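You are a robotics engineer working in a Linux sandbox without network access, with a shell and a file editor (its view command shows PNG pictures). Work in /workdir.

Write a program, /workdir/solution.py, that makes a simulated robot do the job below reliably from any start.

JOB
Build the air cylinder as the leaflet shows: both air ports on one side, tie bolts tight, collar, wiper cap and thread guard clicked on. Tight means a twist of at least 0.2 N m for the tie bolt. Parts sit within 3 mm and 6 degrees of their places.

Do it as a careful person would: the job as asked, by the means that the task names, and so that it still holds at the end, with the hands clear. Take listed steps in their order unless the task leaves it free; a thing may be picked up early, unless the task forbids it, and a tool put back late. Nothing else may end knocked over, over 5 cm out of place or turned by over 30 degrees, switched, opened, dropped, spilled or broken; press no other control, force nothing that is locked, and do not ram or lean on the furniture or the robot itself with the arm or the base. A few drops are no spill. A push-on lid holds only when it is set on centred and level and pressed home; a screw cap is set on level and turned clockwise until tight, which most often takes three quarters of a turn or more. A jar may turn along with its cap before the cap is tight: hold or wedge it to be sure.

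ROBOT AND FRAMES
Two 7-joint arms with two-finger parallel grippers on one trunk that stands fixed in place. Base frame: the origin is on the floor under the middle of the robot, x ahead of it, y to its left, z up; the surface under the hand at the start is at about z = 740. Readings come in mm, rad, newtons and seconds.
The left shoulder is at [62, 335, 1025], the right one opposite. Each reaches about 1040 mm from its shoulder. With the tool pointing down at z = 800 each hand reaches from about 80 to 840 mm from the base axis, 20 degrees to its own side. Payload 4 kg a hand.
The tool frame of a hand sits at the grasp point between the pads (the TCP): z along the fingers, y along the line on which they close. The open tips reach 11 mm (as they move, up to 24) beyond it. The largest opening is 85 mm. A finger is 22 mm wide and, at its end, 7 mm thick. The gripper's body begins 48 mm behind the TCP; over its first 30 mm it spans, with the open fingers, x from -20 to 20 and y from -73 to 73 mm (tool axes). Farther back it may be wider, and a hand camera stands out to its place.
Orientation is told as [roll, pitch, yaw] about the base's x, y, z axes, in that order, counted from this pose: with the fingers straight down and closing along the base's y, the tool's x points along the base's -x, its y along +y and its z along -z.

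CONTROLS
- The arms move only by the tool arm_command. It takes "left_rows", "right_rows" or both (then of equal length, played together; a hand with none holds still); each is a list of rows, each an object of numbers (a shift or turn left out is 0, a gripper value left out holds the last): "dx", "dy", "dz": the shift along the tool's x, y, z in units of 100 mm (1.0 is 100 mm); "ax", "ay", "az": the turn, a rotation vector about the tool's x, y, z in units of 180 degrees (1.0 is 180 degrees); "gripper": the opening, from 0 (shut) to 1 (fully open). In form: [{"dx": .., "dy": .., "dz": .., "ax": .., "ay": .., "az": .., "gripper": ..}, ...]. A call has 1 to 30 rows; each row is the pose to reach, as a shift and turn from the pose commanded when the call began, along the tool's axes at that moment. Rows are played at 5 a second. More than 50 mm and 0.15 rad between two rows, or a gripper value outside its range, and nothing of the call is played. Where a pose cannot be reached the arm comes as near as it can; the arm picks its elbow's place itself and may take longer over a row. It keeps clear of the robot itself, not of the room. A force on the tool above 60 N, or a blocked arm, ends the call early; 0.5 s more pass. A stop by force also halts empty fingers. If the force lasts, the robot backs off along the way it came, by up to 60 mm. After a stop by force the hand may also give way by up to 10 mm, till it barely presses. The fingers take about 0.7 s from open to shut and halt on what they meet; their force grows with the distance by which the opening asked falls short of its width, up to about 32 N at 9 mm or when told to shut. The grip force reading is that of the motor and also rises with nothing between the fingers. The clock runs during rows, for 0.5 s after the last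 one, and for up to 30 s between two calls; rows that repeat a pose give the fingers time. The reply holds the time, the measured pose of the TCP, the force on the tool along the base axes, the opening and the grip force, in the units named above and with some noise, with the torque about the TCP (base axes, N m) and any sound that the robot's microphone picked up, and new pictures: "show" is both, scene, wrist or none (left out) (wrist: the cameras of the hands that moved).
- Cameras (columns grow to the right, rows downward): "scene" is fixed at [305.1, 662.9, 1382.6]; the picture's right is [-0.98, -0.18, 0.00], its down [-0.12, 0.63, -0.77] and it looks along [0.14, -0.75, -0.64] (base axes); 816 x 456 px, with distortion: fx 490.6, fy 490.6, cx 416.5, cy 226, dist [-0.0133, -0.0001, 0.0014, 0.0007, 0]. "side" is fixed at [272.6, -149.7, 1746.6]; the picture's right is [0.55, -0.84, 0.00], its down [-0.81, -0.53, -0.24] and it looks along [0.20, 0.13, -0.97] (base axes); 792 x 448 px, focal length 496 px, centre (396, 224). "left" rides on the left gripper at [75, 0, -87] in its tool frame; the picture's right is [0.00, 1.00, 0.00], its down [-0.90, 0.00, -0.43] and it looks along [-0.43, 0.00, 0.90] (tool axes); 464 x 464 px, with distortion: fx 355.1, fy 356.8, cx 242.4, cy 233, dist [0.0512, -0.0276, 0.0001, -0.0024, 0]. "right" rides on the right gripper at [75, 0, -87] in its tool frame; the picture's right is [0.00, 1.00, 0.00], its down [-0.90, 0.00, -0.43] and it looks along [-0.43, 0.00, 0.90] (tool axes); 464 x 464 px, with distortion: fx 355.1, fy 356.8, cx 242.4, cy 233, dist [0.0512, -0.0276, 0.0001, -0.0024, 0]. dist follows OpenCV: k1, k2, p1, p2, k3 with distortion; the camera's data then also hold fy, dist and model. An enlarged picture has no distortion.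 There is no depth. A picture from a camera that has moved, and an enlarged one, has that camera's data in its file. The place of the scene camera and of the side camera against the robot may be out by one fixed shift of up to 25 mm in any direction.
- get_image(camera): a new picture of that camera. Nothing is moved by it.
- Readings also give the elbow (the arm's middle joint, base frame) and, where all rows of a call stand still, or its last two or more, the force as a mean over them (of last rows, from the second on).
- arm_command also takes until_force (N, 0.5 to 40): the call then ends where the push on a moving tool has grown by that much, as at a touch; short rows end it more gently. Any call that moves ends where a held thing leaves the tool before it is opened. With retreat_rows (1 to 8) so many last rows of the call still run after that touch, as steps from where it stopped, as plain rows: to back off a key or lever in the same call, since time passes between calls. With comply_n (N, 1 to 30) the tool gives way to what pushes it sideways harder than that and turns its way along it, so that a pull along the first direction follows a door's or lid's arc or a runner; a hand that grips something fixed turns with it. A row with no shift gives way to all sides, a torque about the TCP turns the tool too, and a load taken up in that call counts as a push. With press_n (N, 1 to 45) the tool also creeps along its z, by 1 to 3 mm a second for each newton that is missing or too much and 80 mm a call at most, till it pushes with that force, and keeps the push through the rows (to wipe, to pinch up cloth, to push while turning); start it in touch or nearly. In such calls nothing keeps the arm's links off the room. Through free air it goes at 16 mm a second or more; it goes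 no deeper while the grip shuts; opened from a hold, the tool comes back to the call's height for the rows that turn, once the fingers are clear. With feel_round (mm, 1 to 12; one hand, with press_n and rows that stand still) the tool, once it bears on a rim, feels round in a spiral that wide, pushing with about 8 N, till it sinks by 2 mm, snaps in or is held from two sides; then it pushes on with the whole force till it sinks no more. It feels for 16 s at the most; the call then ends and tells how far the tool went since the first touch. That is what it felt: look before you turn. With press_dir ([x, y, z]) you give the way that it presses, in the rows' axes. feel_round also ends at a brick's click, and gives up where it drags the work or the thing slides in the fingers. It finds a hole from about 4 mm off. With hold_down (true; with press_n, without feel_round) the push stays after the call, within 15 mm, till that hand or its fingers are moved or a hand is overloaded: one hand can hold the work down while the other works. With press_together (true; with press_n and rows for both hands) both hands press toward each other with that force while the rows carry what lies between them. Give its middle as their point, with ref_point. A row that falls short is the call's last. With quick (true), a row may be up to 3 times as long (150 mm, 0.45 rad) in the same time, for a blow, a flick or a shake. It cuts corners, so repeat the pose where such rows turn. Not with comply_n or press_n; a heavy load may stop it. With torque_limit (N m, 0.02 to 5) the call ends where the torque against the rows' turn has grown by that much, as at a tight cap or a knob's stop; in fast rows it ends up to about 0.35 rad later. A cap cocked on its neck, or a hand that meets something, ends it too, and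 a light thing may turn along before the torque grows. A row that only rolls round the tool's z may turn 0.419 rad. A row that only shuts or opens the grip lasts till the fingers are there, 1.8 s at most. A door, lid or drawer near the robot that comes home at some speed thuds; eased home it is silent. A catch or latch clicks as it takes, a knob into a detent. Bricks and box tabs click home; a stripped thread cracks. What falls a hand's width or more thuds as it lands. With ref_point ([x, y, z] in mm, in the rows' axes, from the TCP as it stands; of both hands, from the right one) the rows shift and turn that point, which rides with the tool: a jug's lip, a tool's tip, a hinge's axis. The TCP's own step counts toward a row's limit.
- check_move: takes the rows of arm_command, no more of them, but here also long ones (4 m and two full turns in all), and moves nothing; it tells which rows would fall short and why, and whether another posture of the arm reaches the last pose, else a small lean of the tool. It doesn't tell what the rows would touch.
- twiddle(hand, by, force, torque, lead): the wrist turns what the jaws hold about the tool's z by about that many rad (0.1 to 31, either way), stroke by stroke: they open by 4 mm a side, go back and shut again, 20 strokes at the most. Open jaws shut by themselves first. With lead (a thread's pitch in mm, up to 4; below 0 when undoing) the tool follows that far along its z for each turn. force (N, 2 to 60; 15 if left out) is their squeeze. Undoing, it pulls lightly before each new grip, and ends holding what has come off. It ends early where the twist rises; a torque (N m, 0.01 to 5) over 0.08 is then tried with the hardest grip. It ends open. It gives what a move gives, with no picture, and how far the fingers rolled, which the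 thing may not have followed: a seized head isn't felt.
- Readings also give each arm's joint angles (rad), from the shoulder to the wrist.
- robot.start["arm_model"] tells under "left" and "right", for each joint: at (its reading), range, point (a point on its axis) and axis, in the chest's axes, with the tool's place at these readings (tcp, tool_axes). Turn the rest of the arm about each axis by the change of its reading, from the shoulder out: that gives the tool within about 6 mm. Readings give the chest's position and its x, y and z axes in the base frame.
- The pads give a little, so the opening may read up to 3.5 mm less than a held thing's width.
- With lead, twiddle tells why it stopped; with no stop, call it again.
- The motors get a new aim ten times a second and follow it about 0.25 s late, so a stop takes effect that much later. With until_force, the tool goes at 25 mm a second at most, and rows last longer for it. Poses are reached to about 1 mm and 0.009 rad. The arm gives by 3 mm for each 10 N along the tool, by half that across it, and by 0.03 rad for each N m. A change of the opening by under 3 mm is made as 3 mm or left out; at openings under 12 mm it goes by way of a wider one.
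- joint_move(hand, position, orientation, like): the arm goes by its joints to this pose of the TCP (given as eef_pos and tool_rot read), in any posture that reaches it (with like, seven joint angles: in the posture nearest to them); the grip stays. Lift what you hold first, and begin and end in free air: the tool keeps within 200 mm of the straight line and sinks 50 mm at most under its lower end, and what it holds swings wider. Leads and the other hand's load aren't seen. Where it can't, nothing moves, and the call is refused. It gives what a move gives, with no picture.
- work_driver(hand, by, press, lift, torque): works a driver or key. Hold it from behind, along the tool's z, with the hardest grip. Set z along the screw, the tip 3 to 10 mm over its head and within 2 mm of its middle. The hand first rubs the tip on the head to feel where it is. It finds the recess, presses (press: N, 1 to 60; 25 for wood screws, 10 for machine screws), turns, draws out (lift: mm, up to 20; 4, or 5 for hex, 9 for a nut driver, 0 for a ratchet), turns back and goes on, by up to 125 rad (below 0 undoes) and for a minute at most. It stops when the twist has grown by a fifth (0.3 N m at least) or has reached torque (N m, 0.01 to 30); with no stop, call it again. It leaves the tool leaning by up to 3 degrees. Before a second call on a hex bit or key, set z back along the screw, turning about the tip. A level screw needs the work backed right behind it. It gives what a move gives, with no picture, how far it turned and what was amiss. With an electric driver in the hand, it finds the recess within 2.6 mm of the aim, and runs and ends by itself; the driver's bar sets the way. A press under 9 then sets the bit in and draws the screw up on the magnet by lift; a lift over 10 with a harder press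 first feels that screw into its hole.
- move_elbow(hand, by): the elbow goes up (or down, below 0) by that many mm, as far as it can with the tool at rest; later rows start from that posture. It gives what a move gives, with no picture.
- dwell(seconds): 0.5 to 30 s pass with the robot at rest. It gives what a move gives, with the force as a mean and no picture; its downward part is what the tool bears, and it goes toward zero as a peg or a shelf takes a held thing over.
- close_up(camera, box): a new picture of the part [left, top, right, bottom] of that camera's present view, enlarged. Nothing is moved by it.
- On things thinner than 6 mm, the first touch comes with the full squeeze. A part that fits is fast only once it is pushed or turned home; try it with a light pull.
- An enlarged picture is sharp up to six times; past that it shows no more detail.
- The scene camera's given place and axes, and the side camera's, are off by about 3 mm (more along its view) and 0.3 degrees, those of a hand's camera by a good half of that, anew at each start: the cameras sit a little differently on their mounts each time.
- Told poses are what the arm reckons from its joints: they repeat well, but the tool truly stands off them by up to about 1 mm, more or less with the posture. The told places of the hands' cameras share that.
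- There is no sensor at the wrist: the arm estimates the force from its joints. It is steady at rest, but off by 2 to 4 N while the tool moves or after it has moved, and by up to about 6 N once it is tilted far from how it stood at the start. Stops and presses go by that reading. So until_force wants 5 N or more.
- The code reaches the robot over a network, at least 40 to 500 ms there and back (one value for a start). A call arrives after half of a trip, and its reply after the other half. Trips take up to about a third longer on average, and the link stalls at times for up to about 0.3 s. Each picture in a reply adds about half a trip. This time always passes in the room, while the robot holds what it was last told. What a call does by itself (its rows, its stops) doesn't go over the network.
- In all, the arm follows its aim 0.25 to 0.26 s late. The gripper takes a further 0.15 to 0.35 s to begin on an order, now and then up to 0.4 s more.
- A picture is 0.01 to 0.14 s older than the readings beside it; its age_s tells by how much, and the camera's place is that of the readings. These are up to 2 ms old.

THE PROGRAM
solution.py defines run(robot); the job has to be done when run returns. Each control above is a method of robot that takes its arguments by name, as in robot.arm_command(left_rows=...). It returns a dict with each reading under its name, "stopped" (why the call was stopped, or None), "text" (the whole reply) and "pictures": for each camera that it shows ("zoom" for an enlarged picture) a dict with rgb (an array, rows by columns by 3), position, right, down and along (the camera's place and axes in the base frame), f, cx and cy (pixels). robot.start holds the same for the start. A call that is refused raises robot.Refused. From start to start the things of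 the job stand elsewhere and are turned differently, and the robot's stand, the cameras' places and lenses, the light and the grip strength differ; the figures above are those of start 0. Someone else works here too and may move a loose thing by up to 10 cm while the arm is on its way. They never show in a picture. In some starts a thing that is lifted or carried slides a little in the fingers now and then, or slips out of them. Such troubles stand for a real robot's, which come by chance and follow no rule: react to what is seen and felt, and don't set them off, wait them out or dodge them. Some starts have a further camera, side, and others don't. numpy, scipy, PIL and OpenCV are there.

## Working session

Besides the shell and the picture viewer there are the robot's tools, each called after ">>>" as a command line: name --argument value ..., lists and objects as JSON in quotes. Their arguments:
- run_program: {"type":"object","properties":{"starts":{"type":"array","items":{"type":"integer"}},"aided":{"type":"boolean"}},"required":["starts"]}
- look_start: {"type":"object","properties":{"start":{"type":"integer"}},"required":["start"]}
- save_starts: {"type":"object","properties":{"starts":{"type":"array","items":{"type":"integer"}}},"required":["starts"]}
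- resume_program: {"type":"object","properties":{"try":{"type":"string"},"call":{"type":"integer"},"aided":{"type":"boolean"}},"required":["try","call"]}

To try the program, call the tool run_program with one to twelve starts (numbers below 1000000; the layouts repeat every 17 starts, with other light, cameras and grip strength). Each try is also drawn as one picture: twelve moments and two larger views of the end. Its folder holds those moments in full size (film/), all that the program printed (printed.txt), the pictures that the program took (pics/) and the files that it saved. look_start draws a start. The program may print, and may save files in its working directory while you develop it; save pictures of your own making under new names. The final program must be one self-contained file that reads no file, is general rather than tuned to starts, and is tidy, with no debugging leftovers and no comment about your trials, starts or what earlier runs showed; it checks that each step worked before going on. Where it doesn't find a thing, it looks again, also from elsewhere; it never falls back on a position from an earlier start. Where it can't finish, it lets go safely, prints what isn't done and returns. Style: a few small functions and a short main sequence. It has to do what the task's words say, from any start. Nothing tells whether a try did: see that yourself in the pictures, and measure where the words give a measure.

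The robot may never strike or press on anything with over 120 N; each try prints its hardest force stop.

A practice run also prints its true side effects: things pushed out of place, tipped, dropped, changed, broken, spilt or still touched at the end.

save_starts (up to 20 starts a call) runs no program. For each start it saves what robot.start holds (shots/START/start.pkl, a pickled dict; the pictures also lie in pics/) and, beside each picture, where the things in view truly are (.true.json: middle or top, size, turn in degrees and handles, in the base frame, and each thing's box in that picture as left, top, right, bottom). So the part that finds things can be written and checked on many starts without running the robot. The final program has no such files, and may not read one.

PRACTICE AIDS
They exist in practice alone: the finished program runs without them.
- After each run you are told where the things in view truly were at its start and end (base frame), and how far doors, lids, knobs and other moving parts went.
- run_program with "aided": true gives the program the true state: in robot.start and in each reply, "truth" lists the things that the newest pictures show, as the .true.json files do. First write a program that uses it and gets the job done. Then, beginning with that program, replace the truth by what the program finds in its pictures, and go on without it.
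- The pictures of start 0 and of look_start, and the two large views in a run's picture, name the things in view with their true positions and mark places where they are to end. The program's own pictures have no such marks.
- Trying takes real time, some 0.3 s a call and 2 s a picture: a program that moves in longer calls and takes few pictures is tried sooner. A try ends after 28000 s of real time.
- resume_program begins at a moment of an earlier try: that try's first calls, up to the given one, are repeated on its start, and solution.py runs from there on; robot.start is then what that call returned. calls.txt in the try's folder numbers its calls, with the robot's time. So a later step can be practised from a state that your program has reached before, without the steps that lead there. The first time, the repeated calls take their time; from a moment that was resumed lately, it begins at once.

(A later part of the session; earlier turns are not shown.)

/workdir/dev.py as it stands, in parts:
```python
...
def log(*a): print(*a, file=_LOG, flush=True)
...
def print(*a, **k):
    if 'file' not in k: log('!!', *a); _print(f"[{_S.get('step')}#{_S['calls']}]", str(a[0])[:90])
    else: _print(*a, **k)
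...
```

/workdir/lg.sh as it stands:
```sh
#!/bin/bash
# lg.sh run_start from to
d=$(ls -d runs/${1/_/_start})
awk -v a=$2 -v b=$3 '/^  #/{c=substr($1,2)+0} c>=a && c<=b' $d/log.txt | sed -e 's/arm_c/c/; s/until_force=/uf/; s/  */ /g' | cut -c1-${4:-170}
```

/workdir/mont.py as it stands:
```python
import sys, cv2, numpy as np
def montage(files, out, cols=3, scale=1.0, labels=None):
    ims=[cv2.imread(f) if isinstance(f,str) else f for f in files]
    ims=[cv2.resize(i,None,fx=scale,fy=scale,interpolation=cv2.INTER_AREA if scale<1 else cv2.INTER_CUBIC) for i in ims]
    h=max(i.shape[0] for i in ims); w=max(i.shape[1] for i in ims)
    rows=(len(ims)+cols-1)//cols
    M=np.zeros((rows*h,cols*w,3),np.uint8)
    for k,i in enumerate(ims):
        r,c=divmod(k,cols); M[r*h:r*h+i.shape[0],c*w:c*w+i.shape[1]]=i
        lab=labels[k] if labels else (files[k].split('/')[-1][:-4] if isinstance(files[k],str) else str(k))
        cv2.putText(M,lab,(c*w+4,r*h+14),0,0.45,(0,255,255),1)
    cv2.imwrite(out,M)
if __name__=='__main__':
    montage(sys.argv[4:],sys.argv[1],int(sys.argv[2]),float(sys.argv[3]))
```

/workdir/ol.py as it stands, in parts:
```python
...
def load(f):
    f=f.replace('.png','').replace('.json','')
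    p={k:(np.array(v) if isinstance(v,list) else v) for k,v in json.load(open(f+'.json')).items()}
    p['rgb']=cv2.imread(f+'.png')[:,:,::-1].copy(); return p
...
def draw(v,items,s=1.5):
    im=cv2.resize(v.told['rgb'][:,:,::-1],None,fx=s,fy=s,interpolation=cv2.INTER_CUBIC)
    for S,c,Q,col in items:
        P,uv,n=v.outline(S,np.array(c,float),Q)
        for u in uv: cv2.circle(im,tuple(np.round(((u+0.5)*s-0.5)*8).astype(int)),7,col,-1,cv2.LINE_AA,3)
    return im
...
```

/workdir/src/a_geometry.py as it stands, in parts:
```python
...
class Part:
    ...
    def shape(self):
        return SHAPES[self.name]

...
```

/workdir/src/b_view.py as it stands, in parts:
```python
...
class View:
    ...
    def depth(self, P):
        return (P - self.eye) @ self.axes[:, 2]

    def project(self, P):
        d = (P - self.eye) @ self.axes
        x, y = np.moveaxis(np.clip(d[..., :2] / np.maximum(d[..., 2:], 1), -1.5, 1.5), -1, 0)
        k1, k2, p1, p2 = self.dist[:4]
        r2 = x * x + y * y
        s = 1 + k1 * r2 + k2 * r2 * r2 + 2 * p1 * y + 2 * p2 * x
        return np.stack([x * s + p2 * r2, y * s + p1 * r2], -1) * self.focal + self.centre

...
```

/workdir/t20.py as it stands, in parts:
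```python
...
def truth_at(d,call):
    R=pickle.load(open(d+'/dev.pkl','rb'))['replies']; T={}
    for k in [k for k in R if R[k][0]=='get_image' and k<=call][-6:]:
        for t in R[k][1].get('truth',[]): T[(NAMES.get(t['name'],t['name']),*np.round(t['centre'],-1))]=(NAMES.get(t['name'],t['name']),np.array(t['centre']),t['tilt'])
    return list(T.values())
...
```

>>> run_program --starts '[91,85,86,87,88,89,90,92]' --aided true

```text
start 91: the program ran to its end; ended at 1360 s after 467 calls; force stops 0; side effects: none; picture: runs/040_start91/film.png
truly, at the start (base frame, mm): cylinder base middle [616.0, -235.0, 762.0], turned -60.0 degrees; barrel seal middle [715.0, -40.0, 755.0], turned -90.0 degrees; bumper ring middle [491.0, 211.0, 744.0], turned -171.0 degrees; piston rod middle [697.0, -440.0, 812.0], turned 86.0 degrees; piston seal middle [474.0, 279.0, 744.0], turned -176.0 degrees; guide ring middle [827.0, -166.0, 745.0], turned 28.0 degrees; magnet ring middle [559.0, 294.0, 744.0], turned 78.0 degrees; piston seal middle [453.0, -362.0, 744.0], turned 173.0 degrees; piston disc middle [745.0, 94.0, 744.0], turned -77.0 degrees; cylinder barrel middle [738.0, 299.0, 788.0], turned -8.0 degrees; stepped seal middle [624.0, -2.0, 745.0], turned -37.0 degrees; cylinder head middle [461.0, -18.0, 759.0], turned -176.0 degrees; guide bush middle [750.0, 202.0, 753.0], turned 72.0 degrees; tie bolt middle [716.0, -111.0, 826.0], turned -90.0 degrees; tie bolt middle [716.0, -167.0, 826.0], turned -90.0 degrees; tie bolt middle [716.0, -223.0, 826.0], turned -90.0 degrees
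truly, at the end (base frame, mm): cylinder base middle [524.0, 79.0, 762.0], turned -60.0 degrees; barrel seal middle [583.0, 63.0, 761.0], turned -107.0 degrees; bumper ring middle [491.0, 211.0, 744.0], turned -171.0 degrees; piston rod middle [697.0, -440.0, 812.0], turned 86.0 degrees; piston seal middle [474.0, 279.0, 744.0], turned -176.0 degrees; guide ring middle [827.0, -166.0, 745.0], turned 28.0 degrees; magnet ring middle [559.0, 294.0, 744.0], turned 78.0 degrees; piston seal middle [453.0, -362.0, 744.0], turned 173.0 degrees; piston disc middle [745.0, 94.0, 744.0], turned -77.0 degrees; cylinder barrel middle [738.0, 299.0, 788.0], turned -8.0 degrees; stepped seal middle [624.0, -2.0, 745.0], turned -37.0 degrees; cylinder head middle [461.0, -18.0, 759.0], turned -176.0 degrees; guide bush middle [750.0, 202.0, 753.0], turned 72.0 degrees; tie bolt middle [716.0, -111.0, 826.0], turned -90.0 degrees; tie bolt middle [716.0, -167.0, 826.0], turned -90.0 degrees; tie bolt middle [716.0, -223.0, 826.0], turned -90.0 degrees
DROP barrel seal 0.75 [580.  61. 960.]
[1#115] Trouble: the barrel seal is not seen in the fingers
[1#188] Trouble: no arm can bring the barrel seal to the cylinder
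[1#234] Trouble: no arm can bring the barrel seal to the cylinder
[1#280] Trouble: no arm can bring the barrel seal to the cylinder
[1#326] Trouble: no arm can bring the barrel seal to the cylinder
[1#372] Trouble: no arm can bring the barrel seal to the cylinder
[1#418] Trouble: no arm can bring the barrel seal to the cylinder
[1#464] Trouble: no arm can bring the barrel seal to the cylinder
[1#464] Not done: mount the barrel seal; mount the bumper ring; mount the piston rod; mount the pi
MB 378 t 1360.0 real 655 calls 467

start 85: the program ran to its end; ended at 2216 s after 958 calls; force stops 0; side effects: none; picture: runs/040_start85/film.png
truly, at the start (base frame, mm): cylinder base middle [439.0, 129.0, 762.0], turned -89.0 degrees; barrel seal middle [565.0, -40.0, 755.0], turned -90.0 degrees; bumper ring middle [342.0, 76.0, 744.0], turned -72.0 degrees; piston rod middle [309.0, -172.0, 828.0], turned -171.0 degrees; piston seal middle [372.0, -254.0, 744.0], turned -135.0 degrees; guide ring middle [477.0, -141.0, 745.0], turned -15.0 degrees; magnet ring middle [317.0, 264.0, 744.0], turned 68.0 degrees; piston seal middle [393.0, -172.0, 744.0], turned 82.0 degrees; piston disc middle [365.0, -70.0, 744.0], turned -164.0 degrees; cylinder barrel middle [508.0, 306.0, 788.0], turned 102.0 degrees; stepped seal middle [560.0, 149.0, 745.0], turned 162.0 degrees; cylinder head middle [414.0, -363.0, 759.0], turned 96.0 degrees; guide bush middle [652.0, -258.0, 753.0], turned 63.0 degrees; tie bolt middle [566.0, -111.0, 826.0], turned -90.0 degrees; tie bolt middle [566.0, -167.0, 826.0], turned -90.0 degrees; tie bolt middle [566.0, -223.0, 826.0], turned -90.0 degrees
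truly, at the end (base frame, mm): cylinder base middle [440.0, 130.0, 762.0], turned -90.0 degrees; barrel seal middle [448.0, 130.0, 776.0], turned -45.0 degrees; bumper ring middle [448.0, 129.0, 784.0], turned -56.0 degrees; piston rod middle [448.0, 130.0, 852.0], turned -63.0 degrees; piston seal middle [448.0, 130.0, 825.0], turned 136.0 degrees; guide ring middle [448.0, 130.0, 808.0], turned 165.0 degrees; magnet ring middle [448.0, 130.0, 817.0], turned -27.0 degrees; piston seal middle [448.0, 130.0, 798.0], turned -37.0 degrees; piston disc middle [448.0, 130.0, 834.0], turned 127.0 degrees; cylinder barrel middle [448.0, 130.0, 826.0], turned -16.0 degrees; stepped seal middle [448.0, 130.0, 873.0], turned 88.0 degrees; cylinder head middle [440.0, 130.0, 890.0], turned -90.0 degrees; guide bush middle [448.0, 130.0, 905.0], turned -103.0 degrees; tie bolt middle [418.0, 100.0, 850.0], turned 31.0 degrees; tie bolt middle [478.0, 160.0, 851.0], turned 16.0 degrees; tie bolt middle [478.0, 100.0, 851.0], turned -61.0 degrees
DROP piston rod 0.29 [353. -82. 974.]
[3#130] Trouble: the piston rod slipped out of the fingers
DROP magnet ring 0.46 [301. 197. 922.]
[6#278] Trouble: the magnet ring slipped out of the fingers
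[6#332] Trouble: the magnet ring is not seen on the cylinder
DROP piston disc 0.0 [365. -70. 961.]
[8#450] Trouble: the piston disc slipped out of the fingers
DROP head 0.75 [498. -11. 969.]
[12#623] Trouble: the head slipped out of the fingers
DROP thread guard 0.27 [342. -15. 972.]
[20#889] Trouble: the thread guard slipped out of the fingers
[20#956] The cylinder is assembled.
MB 388 t 2216.4 real 1110 calls 958

start 86: the program ran to its end; ended at 1913 s after 826 calls; force stops 0; side effects: none; picture: runs/040_start86/film.png
truly, at the start (base frame, mm): cylinder base middle [443.0, 56.0, 762.0], turned -93.0 degrees; barrel seal middle [565.0, -40.0, 755.0], turned -90.0 degrees; bumper ring middle [445.0, 288.0, 744.0], turned -57.0 degrees; piston rod middle [734.0, -277.0, 828.0], turned 149.0 degrees; piston seal middle [304.0, -208.0, 744.0], turned -150.0 degrees; guide ring middle [454.0, -122.0, 745.0], turned -133.0 degrees; magnet ring middle [427.0, 171.0, 744.0], turned 165.0 degrees; piston seal middle [316.0, -46.0, 744.0], turned 158.0 degrees; piston disc middle [347.0, 59.0, 744.0], turned -172.0 degrees; cylinder barrel middle [588.0, 57.0, 788.0], turned -100.0 degrees; stepped seal middle [585.0, 157.0, 745.0], turned -107.0 degrees; cylinder head middle [421.0, -221.0, 759.0], turned -81.0 degrees; guide bush middle [489.0, -336.0, 753.0], turned -67.0 degrees; tie bolt middle [566.0, -111.0, 826.0], turned -90.0 degrees; tie bolt middle [566.0, -167.0, 826.0], turned -90.0 degrees; tie bolt middle [566.0, -223.0, 826.0], turned -90.0 degrees
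truly, at the end (base frame, mm): cylinder base middle [443.0, 56.0, 762.0], turned -93.0 degrees; barrel seal middle [451.0, 55.0, 776.0], turned 72.0 degrees; bumper ring middle [451.0, 55.0, 784.0], turned -60.0 degrees; piston rod middle [451.0, 55.0, 852.0], turned -174.0 degrees; piston seal middle [452.0, 55.0, 798.0], turned 43.0 degrees; guide ring middle [452.0, 55.0, 808.0], turned 2.0 degrees; magnet ring middle [452.0, 55.0, 817.0], turned 164.0 degrees; piston seal middle [452.0, 55.0, 825.0], turned 119.0 degrees; piston disc middle [452.0, 55.0, 834.0], turned 20.0 degrees; cylinder barrel middle [452.0, 55.0, 826.0], turned -102.0 degrees; stepped seal middle [458.0, 56.0, 877.0], turned 26.0 degrees; cylinder head middle [421.0, -221.0, 759.0], turned -81.0 degrees; guide bush middle [489.0, -336.0, 753.0], turned -67.0 degrees; tie bolt middle [566.0, -111.0, 826.0], turned -90.0 degrees; tie bolt middle [566.0, -167.0, 826.0], turned -90.0 degrees; tie bolt middle [566.0, -223.0, 826.0], turned -90.0 degrees
DROP piston rod 1.0 [451.  55. 960.]
[3#133] Trouble: the piston rod slipped out of the fingers
DROP piston seal 0.0 [317. -47. 960.]
[7#263] Trouble: the piston seal slipped out of the fingers
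DROP piston disc 0.0 [346.  58. 960.]
[8#344] Trouble: the piston disc slipped out of the fingers
DROP stepped seal 0.93 [461.  60. 961.]
[11#492] Trouble: the stepped seal is not seen in the fingers
[11#549] Trouble: the stepped seal is not home
[11#588] Trouble: the fingers do not get down round the stepped seal
[11#641] Trouble: the stepped seal is not home
[11#685] Trouble: the stepped seal is not seen in the fingers
[11#733] Trouble: no arm can bring the stepped seal to the cylinder
[11#774] Trouble: no arm can bring the stepped seal to the cylinder
[11#824] Trouble: the stepped seal is not seen on the cylinder
[11#824] Not done: mount the stepped seal; mount the head; set in tie bolt 1; set in tie bolt 2; se
MB 378 t 1912.6 real 998 calls 826

start 87: the program ran to its end; ended at 2793 s after 1045 calls; force stops 0; side effects: none; picture: runs/040_start87/film.png
truly, at the start (base frame, mm): cylinder base middle [531.0, 83.0, 762.0], turned -109.0 degrees; barrel seal middle [665.0, -40.0, 755.0], turned -90.0 degrees; bumper ring middle [424.0, 78.0, 744.0], turned -5.0 degrees; piston rod middle [862.0, -194.0, 828.0], turned -151.0 degrees; piston seal middle [414.0, 154.0, 744.0], turned 84.0 degrees; guide ring middle [428.0, -404.0, 745.0], turned -128.0 degrees; magnet ring middle [645.0, 109.0, 744.0], turned 115.0 degrees; piston seal middle [507.0, -51.0, 744.0], turned -41.0 degrees; piston disc middle [500.0, -147.0, 744.0], turned -54.0 degrees; cylinder barrel middle [631.0, 280.0, 788.0], turned 140.0 degrees; stepped seal middle [459.0, 284.0, 745.0], turned -76.0 degrees; cylinder head middle [509.0, -296.0, 759.0], turned -4.0 degrees; guide bush middle [726.0, -103.0, 753.0], turned 1.0 degrees; tie bolt middle [666.0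, -111.0, 826.0], turned -90.0 degrees; tie bolt middle [666.0, -167.0, 826.0], turned -90.0 degrees; tie bolt middle [666.0, -223.0, 826.0], turned -90.0 degrees
truly, at the end (base frame, mm): cylinder base middle [529.0, 80.0, 762.0], turned -109.0 degrees; barrel seal middle [537.0, 78.0, 776.0], turned -170.0 degrees; bumper ring middle [537.0, 78.0, 784.0], turned 21.0 degrees; piston rod middle [537.0, 78.0, 852.0], turned -75.0 degrees; piston seal middle [537.0, 78.0, 798.0], turned -66.0 degrees; guide ring middle [537.0, 78.0, 808.0], turned 79.0 degrees; magnet ring middle [537.0, 78.0, 817.0], turned 124.0 degrees; piston seal middle [537.0, 78.0, 825.0], turned -41.0 degrees; piston disc middle [537.0, 78.0, 834.0], turned 62.0 degrees; cylinder barrel middle [538.0, 78.0, 826.0], turned 1.0 degrees; stepped seal middle [537.0, 78.0, 873.0], turned -50.0 degrees; cylinder head middle [530.0, 81.0, 890.0], turned -109.0 degrees; guide bush middle [537.0, 78.0, 905.0], turned -126.0 degrees; tie bolt middle [575.0, 96.0, 851.0], turned 14.0 degrees; tie bolt middle [555.0, 39.0, 851.0], turned -79.0 degrees; tie bolt middle [518.0, 116.0, 850.0], turned -49.0 degrees
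[2#103] Trouble: the bumper ring is not seen in the fingers
DROP piston seal 0.33 [522. -12. 959.]
[4#225] Trouble: the piston seal slipped out of the fingers
DROP guide ring 1.0 [538.  81. 999.]
[5#331] Trouble: the guide ring slipped out of the fingers
DROP magnet ring 0.33 [617. 104. 965.]
[6#372] Trouble: the magnet ring slipped out of the fingers
DROP guide bush 0.67 [607.  31. 961.]
[18#782] Trouble: the guide bush slipped out of the fingers
DROP thread guard 0.39 [683. -98. 960.]
[20#965] Trouble: the thread guard slipped out of the fingers
[20#1043] The cylinder is assembled.
MB 388 t 2792.7 real 1298 calls 1045

start 88: the program ran to its end; ended at 1108 s after 411 calls; force stops 0; side effects: none; picture: runs/040_start88/film.png
truly, at the start (base frame, mm): cylinder base middle [509.0, 16.0, 762.0], turned -95.0 degrees; barrel seal middle [665.0, -140.0, 755.0], turned -90.0 degrees; bumper ring middle [592.0, 229.0, 744.0], turned 113.0 degrees; piston rod middle [497.0, -223.0, 828.0], turned -165.0 degrees; piston seal middle [465.0, -128.0, 744.0], turned -31.0 degrees; guide ring middle [515.0, -511.0, 745.0], turned -19.0 degrees; magnet ring middle [478.0, 186.0, 744.0], turned -40.0 degrees; piston seal middle [451.0, -416.0, 744.0], turned 68.0 degrees; piston disc middle [715.0, -45.0, 744.0], turned 91.0 degrees; cylinder barrel middle [403.0, 89.0, 788.0], turned 1.0 degrees; stepped seal middle [621.0, 69.0, 745.0], turned -179.0 degrees; cylinder head middle [801.0, -452.0, 759.0], turned -57.0 degrees; guide bush middle [604.0, -171.0, 753.0], turned -90.0 degrees; tie bolt middle [666.0, -211.0, 826.0], turned -90.0 degrees; tie bolt middle [666.0, -267.0, 826.0], turned -90.0 degrees; tie bolt middle [666.0, -323.0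, 826.0], turned -90.0 degrees
truly, at the end (base frame, mm): cylinder base middle [509.0, 16.0, 762.0], turned -95.0 degrees; barrel seal middle [559.0, -18.0, 762.0], turned -116.0 degrees; bumper ring middle [592.0, 229.0, 744.0], turned 113.0 degrees; piston rod middle [497.0, -223.0, 828.0], turned -165.0 degrees; piston seal middle [465.0, -128.0, 744.0], turned -31.0 degrees; guide ring middle [515.0, -511.0, 745.0], turned -19.0 degrees; magnet ring middle [478.0, 186.0, 744.0], turned -40.0 degrees; piston seal middle [451.0, -416.0, 744.0], turned 68.0 degrees; piston disc middle [715.0, -45.0, 744.0], turned 91.0 degrees; cylinder barrel middle [403.0, 89.0, 788.0], turned 1.0 degrees; stepped seal middle [621.0, 69.0, 745.0], turned -179.0 degrees; cylinder head middle [801.0, -452.0, 759.0], turned -57.0 degrees; guide bush middle [604.0, -171.0, 753.0], turned -90.0 degrees; tie bolt middle [666.0, -211.0, 826.0], turned -90.0 degrees; tie bolt middle [666.0, -267.0, 826.0], turned -90.0 degrees; tie bolt middle [666.0, -323.0, 826.0], turned -90.0 degrees
DROP barrel seal 0.82 [548.  -7. 961.]
[1#81] Trouble: the barrel seal is not seen in the fingers
[1#144] Trouble: no arm can bring the barrel seal to the cylinder
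[1#188] Trouble: no arm can bring the barrel seal to the cylinder
[1#232] Trouble: no arm can bring the barrel seal to the cylinder
[1#276] Trouble: no arm can bring the barrel seal to the cylinder
[1#320] Trouble: no arm can bring the barrel seal to the cylinder
[1#364] Trouble: no arm can bring the barrel seal to the cylinder
[1#408] Trouble: no arm can bring the barrel seal to the cylinder
[1#408] Not done: mount the barrel seal; mount the bumper ring; mount the piston rod; mount the pi
MB 372 t 1108.2 real 581 calls 411

start 89: the program ran to its end; ended at 2724 s after 1061 calls; force stops 0; side effects: none; picture: runs/040_start89/film.png
truly, at the start (base frame, mm): cylinder base middle [511.0, 95.0, 762.0], turned -87.0 degrees; barrel seal middle [565.0, -40.0, 755.0], turned -90.0 degrees; bumper ring middle [408.0, 100.0, 744.0], turned 74.0 degrees; piston rod middle [652.0, -382.0, 828.0], turned -77.0 degrees; piston seal middle [443.0, -246.0, 744.0], turned -174.0 degrees; guide ring middle [708.0, -248.0, 745.0], turned -53.0 degrees; magnet ring middle [384.0, 309.0, 744.0], turned -19.0 degrees; piston seal middle [360.0, -102.0, 744.0], turned 129.0 degrees; piston disc middle [619.0, -42.0, 744.0], turned -139.0 degrees; cylinder barrel middle [455.0, -39.0, 788.0], turned 113.0 degrees; stepped seal middle [489.0, 235.0, 745.0], turned -136.0 degrees; cylinder head middle [337.0, -360.0, 759.0], turned -37.0 degrees; guide bush middle [388.0, -179.0, 753.0], turned -98.0 degrees; tie bolt middle [566.0, -111.0, 826.0], turned -90.0 degrees; tie bolt middle [566.0, -167.0, 826.0], turned -90.0 degrees; tie bolt middle [566.0, -223.0, 826.0], turned -90.0 degrees
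truly, at the end (base frame, mm): cylinder base middle [509.0, 93.0, 762.0], turned -87.0 degrees; barrel seal middle [516.0, 94.0, 776.0], turned -57.0 degrees; bumper ring middle [517.0, 94.0, 784.0], turned 96.0 degrees; piston rod middle [517.0, 94.0, 852.0], turned -16.0 degrees; piston seal middle [517.0, 94.0, 825.0], turned -4.0 degrees; guide ring middle [517.0, 94.0, 808.0], turned 138.0 degrees; magnet ring middle [517.0, 94.0, 817.0], turned 143.0 degrees; piston seal middle [517.0, 94.0, 798.0], turned -95.0 degrees; piston disc middle [516.0, 95.0, 834.0], turned -128.0 degrees; cylinder barrel middle [517.0, 94.0, 826.0], turned 176.0 degrees; stepped seal middle [517.0, 94.0, 873.0], turned 139.0 degrees; cylinder head middle [509.0, 94.0, 890.0], turned -87.0 degrees; guide bush middle [517.0, 95.0, 905.0], turned 70.0 degrees; tie bolt middle [545.0, 125.0, 851.0], turned 15.0 degrees; tie bolt middle [548.0, 66.0, 851.0], turned -87.0 degrees; tie bolt middle [488.0, 62.0, 850.0], turned -117.0 degrees
DROP piston rod 0.57 [ 627. -100.  960.]
[3#130] Trouble: the piston rod slipped out of the fingers
DROP piston seal 1.0 [519.  95. 960.]
[4#216] Trouble: the piston seal slipped out of the fingers
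[5#282] Trouble: the guide ring slipped out of the fingers
DROP piston seal 0.0 [ 443. -246. 1000.]
[7#413] Trouble: the piston seal slipped out of the fingers
DROP barrel 0.76 [504.  62. 962.]
[10#569] Trouble: the barrel slipped out of the fingers
DROP stepped seal 0.0 [488. 235. 960.]
[11#691] Trouble: the stepped seal is not seen in the fingers
[12#780] Trouble: the head slipped out of the fingers
[20#1059] The cylinder is assembled.
MB 397 t 2723.8 real 1327 calls 1061

start 90: the program ran to its end; ended at 4988 s after 2056 calls; force stops 0; side effects: cyl guard on the floor; picture: runs/040_start90/film.png
truly, at the start (base frame, mm): cylinder base middle [597.0, 66.0, 762.0], turned -64.0 degrees; barrel seal middle [715.0, -90.0, 755.0], turned -90.0 degrees; bumper ring middle [537.0, 331.0, 744.0], turned -171.0 degrees; piston rod middle [591.0, -359.0, 828.0], turned -151.0 degrees; piston seal middle [483.0, -33.0, 744.0], turned -8.0 degrees; guide ring middle [766.0, -68.0, 745.0], turned 139.0 degrees; magnet ring middle [460.0, 156.0, 744.0], turned -128.0 degrees; piston seal middle [595.0, -69.0, 744.0], turned 47.0 degrees; piston disc middle [529.0, -212.0, 744.0], turned -19.0 degrees; cylinder barrel middle [758.0, 49.0, 788.0], turned -148.0 degrees; stepped seal middle [594.0, 224.0, 745.0], turned 74.0 degrees; cylinder head middle [850.0, -350.0, 759.0], turned -144.0 degrees; guide bush middle [533.0, -151.0, 753.0], turned -175.0 degrees; tie bolt middle [716.0, -161.0, 826.0], turned -90.0 degrees; tie bolt middle [716.0, -217.0, 826.0], turned -90.0 degrees; tie bolt middle [716.0, -273.0, 826.0], turned -90.0 degrees
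truly, at the end (base frame, mm): cylinder base middle [597.0, 66.0, 762.0], turned -64.0 degrees; barrel seal middle [603.0, 70.0, 776.0], turned -110.0 degrees; piston rod middle [605.0, 70.0, 852.0], turned -95.0 degrees; piston seal middle [605.0, 70.0, 798.0], turned 10.0 degrees; guide ring middle [605.0, 71.0, 808.0], turned -96.0 degrees; magnet ring middle [605.0, 71.0, 817.0], turned 176.0 degrees; piston seal middle [605.0, 70.0, 825.0], turned 4.0 degrees; piston disc middle [605.0, 70.0, 834.0], turned -172.0 degrees; cylinder barrel middle [605.0, 71.0, 826.0], turned -60.0 degrees; cylinder head middle [598.0, 67.0, 890.0], turned -64.0 degrees; guide bush middle [605.0, 70.0, 905.0], turned -4.0 degrees; tie bolt middle [564.0, 84.0, 850.0], turned 166.0 degrees; tie bolt middle [618.0, 110.0, 851.0], turned -80.0 degrees; tie bolt middle [644.0, 56.0, 851.0], turned -50.0 degrees; tie bolt middle [590.0, 30.0, 850.0], turned -146.0 degrees; lock collar middle [605.0, 70.0, 844.0], turned -170.0 degrees
DROP barrel seal 1.0 [605.  70. 960.]
[1#135] Trouble: the barrel seal is not home
[6#315] Trouble: the magnet ring slipped out of the fingers
DROP magnet ring 0.16 [547. 118. 967.]
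[6#381] Trouble: the magnet ring slipped out of the fingers
DROP piston seal 0.63 [608.  16. 961.]
[7#485] Trouble: the piston seal slipped out of the fingers
[11#696] Trouble: the stepped seal is not home
[11#745] Trouble: the stepped seal is not home
[11#828] Trouble: the stepped seal is not home
DROP tie bolt 0.56 [ 671. -119.  961.]
[13#908] Trouble: the tie bolt slipped out of the fingers
[14#1029] Trouble: the tie bolt does not go in
[14#1117] Trouble: a tie bolt is not found
[16#1227] Trouble: the tie bolt slipped out of the fingers
DROP guide bush 0.0 [ 532. -150.  960.]
[18#1348] Trouble: the guide bush slipped out of the fingers
[20#1477] Trouble: the thread guard slipped out of the fingers
[20#1538] Trouble: the fingers missed the thread guard
[20#1600] Trouble: the fingers missed the thread guard
[20#1695] Trouble: the thread guard is not where it was
[20#1783] Trouble: the thread guard is not where it was
[20#1871] Trouble: the thread guard is not where it was
[20#1965] Trouble: the thread guard is not where it was
[20#2053] Trouble: the thread guard is not where it was
[20#2053] Not done: mount the thread guard
MB 499 t 4988.4 real 2361 calls 2056

start 92: the program ran to its end; ended at 2336 s after 915 calls; force stops 0; side effects: none; picture: runs/040_start92/film.png
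truly, at the start (base frame, mm): cylinder base middle [623.0, -25.0, 762.0], turned 171.0 degrees; barrel seal middle [715.0, -140.0, 755.0], turned -90.0 degrees; bumper ring middle [465.0, -129.0, 744.0], turned 85.0 degrees; piston rod middle [492.0, -518.0, 828.0], turned 138.0 degrees; piston seal middle [505.0, 38.0, 744.0], turned 45.0 degrees; guide ring middle [574.0, -188.0, 745.0], turned 134.0 degrees; magnet ring middle [649.0, 181.0, 744.0], turned -76.0 degrees; piston seal middle [661.0, -139.0, 744.0], turned -95.0 degrees; piston disc middle [515.0, 125.0, 744.0], turned -92.0 degrees; cylinder barrel middle [750.0, 185.0, 788.0], turned 44.0 degrees; stepped seal middle [640.0, 95.0, 745.0], turned 109.0 degrees; cylinder head middle [630.0, -445.0, 759.0], turned -70.0 degrees; guide bush middle [623.0, -315.0, 753.0], turned 179.0 degrees; tie bolt middle [716.0, -211.0, 826.0], turned -90.0 degrees; tie bolt middle [716.0, -267.0, 826.0], turned -90.0 degrees; tie bolt middle [716.0, -323.0, 826.0], turned -90.0 degrees
truly, at the end (base frame, mm): cylinder base middle [548.0, -51.0, 762.0], turned 170.0 degrees; barrel seal middle [546.0, -59.0, 776.0], turned 140.0 degrees; bumper ring middle [547.0, -59.0, 784.0], turned 10.0 degrees; piston rod middle [547.0, -59.0, 852.0], turned -157.0 degrees; piston seal middle [547.0, -60.0, 798.0], turned 50.0 degrees; guide ring middle [547.0, -59.0, 808.0], turned 139.0 degrees; magnet ring middle [547.0, -60.0, 817.0], turned 124.0 degrees; piston seal middle [548.0, -59.0, 825.0], turned -123.0 degrees; piston disc middle [548.0, -59.0, 834.0], turned 53.0 degrees; cylinder barrel middle [548.0, -59.0, 826.0], turned -27.0 degrees; stepped seal middle [589.0, -20.0, 764.0], turned 136.0 degrees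; cylinder head middle [630.0, -445.0, 759.0], turned -70.0 degrees; guide bush middle [623.0, -315.0, 753.0], turned 179.0 degrees; tie bolt middle [716.0, -211.0, 826.0], turned -90.0 degrees; tie bolt middle [716.0, -267.0, 826.0], turned -90.0 degrees; tie bolt middle [716.0, -323.0, 826.0], turned -90.0 degrees
[2#130] Trouble: the bumper ring is not seen in the fingers
DROP piston seal 1.0 [ 463.  -29. 1040.]
[7#339] Trouble: the piston seal slipped out of the fingers
DROP collar 0.33 [ 553. -221.  959.]
[9#447] Trouble: the collar slipped out of the fingers
DROP stepped seal 0.83 [566. -33. 960.]
[11#579] Trouble: the stepped seal is not seen in the fingers
[11#648] Trouble: the fingers do not get down round the stepped seal
[11#690] Trouble: no arm can bring the stepped seal to the cylinder
[11#732] Trouble: no arm can bring the stepped seal to the cylinder
[11#780] Trouble: the stepped seal is not where it was
[11#822] Trouble: no arm can bring the stepped seal to the cylinder
[11#870] Trouble: the stepped seal is not where it was
[11#912] Trouble: no arm can bring the stepped seal to the cylinder
[11#912] Not done: mount the stepped seal; mount the head; set in tie bolt 1; set in tie bolt 2; se
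MB 382 t 2335.6 real 1099 calls 915
```

```bash
cd /workdir && cat > st.sh <<'E'
#!/bin/bash
# st.sh run_start step [width]
d=$(ls -d runs/${1/_/_start})
awk -v s="==== step $2 " 'index($0,s)==1{f=1;next} /^====/{f=0} f' $d/log.txt | awk '/^  #/{c=$1} /^(<<|>>|!!)/{print c,$0}' | grep -v -E 'measure_load|<< load|>> inspect|cal|survey|best_plan' | sed -e 's/array//g; s/  */ /g; s/\[ /[/g' | cut -c1-${3:-150}
E
chmod +x st.sh
cat > se.py <<'E'
# show exams: se.py run_start:call ...
import sys,ol,pickle,cv2,numpy as np,glob
from mont import montage
g=ol.src()
def exams(spec):
    a=spec.split(':'); d=glob.glob('runs/'+a[0].replace('_','_*')+'*')[0]
    for e in pickle.load(open(d+'/dev.pkl','rb'))['exams'] or []:
        if len(a)==1 or int(a[1])<=e['call']<=int(a[-1]):
            vs=[]
            for told,eye,axes,grey,hand in e['views']:
                v=g['View'](told); v.eye,v.axes,v.grey=eye,axes,grey; v.hand=np.unpackbits(hand)[:v.hidden.size].reshape(v.hidden.shape).copy(); v.hidden=v.hand.copy(); vs.append(v)
            b=g['Bench'](); b.rack,b.leaflet=e['bench'][:2]; b.loose,b.built=[[g['Part'](*t) for t in L] for L in e['bench'][2:]]
            yield a[0],e,vs,b
if __name__=='__main__':
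    ims,labs=[],[]
    for spec in sys.argv[1:]:
        for r,e,vs,b in exams(spec):
            for v in vs:
                im=ol.draw(v,[(g['SHAPES'][e['name']],*e['part'],(0,255,0))] if e['part'] else [],1.0)
                if e['part']:
                    u=v.project(g['Part'](e['name'],*e['part']).middle).astype(int); h=int(v.focal[0]/v.depth(e['part'][0])*max(60,g['SHAPES'][e['name']].height*.7)); u=np.clip(u,h,len(im)-h)
                    if 2*h<len(im): im=cv2.resize(im[u[1]-h:u[1]+h,u[0]-h:u[0]+h],im.shape[:2])
                ims.append(im); labs.append(f"{r} #{e['call']} {e['name']} {e['score']:.2f}")
    n=len(ims); montage(ims,'m1.png',3 if n<=6 else 6,0.75 if n<=6 else 0.55,labs); print(n)
E
./st.sh 040_88 1 | head -8; ./st.sh 040_92 11 | head -22; ./st.sh 040_86 11 | head -24; ./st.sh 040_90 20 | head -24
```

```text
#65 >> pick barrel seal [664.96 -143.59 753.7 ] right cost 0.8 lean 0.0 rise 0
#74 >> put goal [517.41 14.88 774. ] entry 785
#76 !! DROP barrel seal k 0.82 [547.74 -6.79 960.59]
#81 !! Trouble: the barrel seal is not seen in the fingers
#120 << inspect None
#132 << identify barrel seal near [665. -140. 755.] views 3 score 0.05 (([659.73, -178.58, 923.92]), ([0.05, -1. , 0.08])) 3s
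#144 << identify barrel seal near [562. -20. 752.] views 3 score 0.28 (([558.94, -18.27, 761.92]), ([0.64, -0.39, 0.66])) 5s
#144 << plan_aside barrel seal cost inf None 1s
 >> pick stepped seal [639.78 97.03 740. ] left cost 4.0 lean 0.0 rise 0
#572 >> put goal [547.35 -58.29 868. ] entry 940
#574 !! DROP stepped seal k 0.83 [566.36 -32.91 960.05]
#579 !! Trouble: the stepped seal is not seen in the fingers
#616 << inspect None
#627 << identify stepped seal near [640. 95. 745.] views 3 score 0.14 (([589.58, -8.39, 777.8 ]), ([0.46, 0.87, 0.17])) 4s
#639 << identify stepped seal near [588. -20. 760.] views 3 score 0.35 (([587.72, -20.46, 762.87]), ([0.36, 0.64, 0.67])) 7s
#639 << plan_aside stepped seal cost 18.2 (([511.73, 86.07, 740. ]), ([0., 0., 1.]), 20.6) 1s
#639 >> set_aside 
#639 >> pick stepped seal [586.1 -23.36 759.84] left cost 18.2 lean 0.83 rise 0
#648 !! Trouble: the fingers do not get down round the stepped seal
#679 << inspect None
#690 << identify stepped seal near [588. -20. 761.] views 3 score 0.37 (([588.98, -20.16, 762.75]), ([0.56, 0.53, 0.64])) 3s
#690 << plan_aside stepped seal cost inf None 1s
#690 !! Trouble: no arm can bring the stepped seal to the cylinder
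#721 << inspect None
#732 << identify stepped seal near [591. -19. 763.] views 3 score 0.37 (([588.76, -20.25, 762.83]), ([0.56, 0.53, 0.64])) 5s
#732 << plan_aside stepped seal cost inf None 1s
#732 !! Trouble: no arm can bring the stepped seal to the cylinder
#763 << inspect None
#774 << identify stepped seal near [589. -21. 763.] views 3 score 0.38 (([589.43, -19.17, 763.77]), ([0.46, 0.63, 0.62])) 5s
#774 << plan_aside stepped seal cost 11.0 (([511.73, 86.07, 740. ]), ([0., 0., 1.]), 20.6) 0s
#476 >> pick stepped seal [584.59 156.79 740. ] left cost 2.6 lean 0.0 rise 0
#485 >> put goal [450.92 55.17 868. ] entry 940
#487 !! DROP stepped seal k 0.93 [460.64 59.91 960.76]
#492 !! Trouble: the stepped seal is not seen in the fingers
#531 << inspect (([4.02, 2.44, 12.37]), ([-0.5, -22. , 22.7]))
#531 >> press_home 
#549 << inspect (([3.55, -0.77, 10.76]), ([-5.8, -22.1, 28.6]))
#549 !! Trouble: the stepped seal is not home
#581 << inspect (([4.55, -0.48, 10.96]), ([-5.4, -21.9, 28.1]))
#581 >> pick stepped seal [454.42 54.42 878.96] left cost 11.5 lean 0.41 rise 0
#588 !! Trouble: the fingers do not get down round the stepped seal
#621 << inspect (([4.02, -2.07, 5.82]), ([-5.8, -9.5, -1.6]))
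#621 >> press_home 
#641 << inspect (([6.98, -3.68, 8.45]), ([-6.5, -3.7, -178. ]))
#641 !! Trouble: the stepped seal is not home
#673 << inspect (([2.02, -2.75, 10.5 ]), ([1.1, -4.2, -18.8]))
#673 >> pick stepped seal [451.89 52.1 878.5 ] left cost 12.1 lean 0.08 rise 0
#681 >> put goal [449.87 54.85 868. ] entry 940
#685 !! Trouble: the stepped seal is not seen in the fingers
#724 << inspect None
#733 << identify stepped seal near [455. 56. 883.] views 3 score 0.67 (([456.1 , 56.6 , 876.04]), ([-0.24, -0.09, 0.97])) 5s
#733 << plan_aside stepped seal cost inf None 1s
#733 !! Trouble: no arm can bring the stepped seal to the cylinder
#765 << inspect None
 >> pick thread guard [450.99 -431.87 740. ] right cost 1.5 lean 0.15 rise 0
#1474 >> put goal [605.09 70.02 925. ] entry 940
#1477 !! Trouble: the thread guard slipped out of the fingers
#1507 << inspect None
#1521 << identify thread guard near [693. -511. 749.] views 3 score 0.47 (([694.4 , -509.95, 747.89]), ([0.01, 0.02, -1. ])) 3s
#1521 << plan_aside thread guard cost 5.1 (([484. , -10.5, 749.5]), ([0., 1., 0.]), 19) 5s
#1521 >> set_aside 
#1521 >> pick thread guard [694.27 -510.09 756.73] right cost 5.1 lean 0.77 rise 0
#1538 !! Trouble: the fingers missed the thread guard
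#1569 << inspect None
#1583 << identify thread guard near [693. -518. 749.] views 3 score 0.43 (([695.34, -517.33, 748.42]), ([0.01, -0. , -1. ])) 3s
#1583 << plan_aside thread guard cost 5.8 (([484. , -10.5, 749.5]), ([0., 1., 0.]), 19) 5s
#1583 >> set_aside 
#1583 >> pick thread guard [695.25 -517.29 757.27] right cost 5.8 lean 0.79 rise 0
#1600 !! Trouble: the fingers missed the thread guard
#1632 << inspect None
#1646 << identify thread guard near [695. -516. 758.] views 3 score 0.02 (([618.94, -542.12, 747.86]), ([-0.02, -0.86, 0.51])) 3s
#1664 << identify thread guard near [703. -138. 748.] views 3 score 0.01 (([696.52, -156.04, 752.34]), ([-0.2 , -0.05, 0.98])) 1s
#1679 << identify thread guard near [703. -250. 748.] views 3 score 0.00 (([705. , -179.5, 744. ]), ([0., 0., 1.])) 1s
#1691 << identify thread guard near [703. -302. 756.] views 3 score 0.01 (([700.12, -234.34, 748.01]), ([0.58, -0.18, 0.79])) 2s
#1691 << plan_aside thread guard cost 6.5 (([508. , -58.5, 749.5]), ([0., 1., 0.]), 19) 6s
#1691 >> set_aside 
#1691 >> pick thread guard [694.71 -515.53 767.28] right cost 6.5 lean 0.84 rise 0
#1695 !! Trouble: the thread guard is not where it was
```

```bash
cd /workdir && python3 se.py 040_88:144 040_92:639 040_86:733 040_90:1521 040_90:1583 040_90:1646; ./lg.sh 040_90 1532 1538 130;  ./lg.sh 040_90 1594 1600 130
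```

```text
18
 #1532 c r t3681.1 n3 uf12 p[694.8, -495.1, 1015.2] F[3.0, -2.5, 3.5] w33.6
 #1533 c r t3688.9 n6 uf12 p[694.9, -495.4, 838.3] F[2.0, -3.3, 4.4] w33.6
 #1534 close_up right
 fit thread guard [ 694.01 -508.29 765.87] moved [-0.26 1.8 9.14] rot [ 2.8 1.1 161.9] score 0.54 col 0.00 vis 1.00
 #1535 c r t3690.1 n2 p[694.4, -492.4, 836.4] F[3.3, -2.9, 3.3] w33.6
 #1536 c r t3694.0 n17 uf6 p[694.3, -491.9, 776.5] F[3.9, -3.1, 2.8] w33.6
 #1537 c r t3696.0 n4 p[694.4, -491.7, 776.9] F[5.1, -2.3, 3.9] w0.0
 #1538 c r t3698.0 n4 p[694.7, -492.8, 776.9] F[3.2, -2.4, 3.5] w32.9
!! Trouble: the fingers missed the thread guard
>> survey 
 #1594 c r t3816.5 n3 uf12 p[690.1, -503.3, 1015.7] F[3.2, -2.9, 2.9] w32.9
 #1595 c r t3824.4 n6 uf12 p[689.4, -502.9, 838.5] F[2.8, -4.1, 1.6] w32.9
 #1596 close_up right
 fit thread guard [ 694.71 -515.53 767.28] moved [-0.54 1.76 10.01] rot [ 2.6 1.8 -158.6] score 0.53 col 0.00 vis 1.00
 #1597 c r t3825.5 n2 p[689.1, -500.3, 837.8] F[3.1, -4.3, 2.4] w32.9
 #1598 c r t3829.4 n17 uf6 p[689.0, -500.4, 777.5] F[2.6, -4.6, 4.1] w32.9
 #1599 c r t3831.4 n4 p[689.1, -500.4, 777.9] F[0.6, -3.9, 3.1] w0.0 HEARD thud, thud
 #1600 c r t3833.4 n4 p[689.1, -500.4, 777.9] F[0.5, -3.9, 3.2] w32.9
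!! Trouble: the fingers missed the thread guard
>> survey 
```

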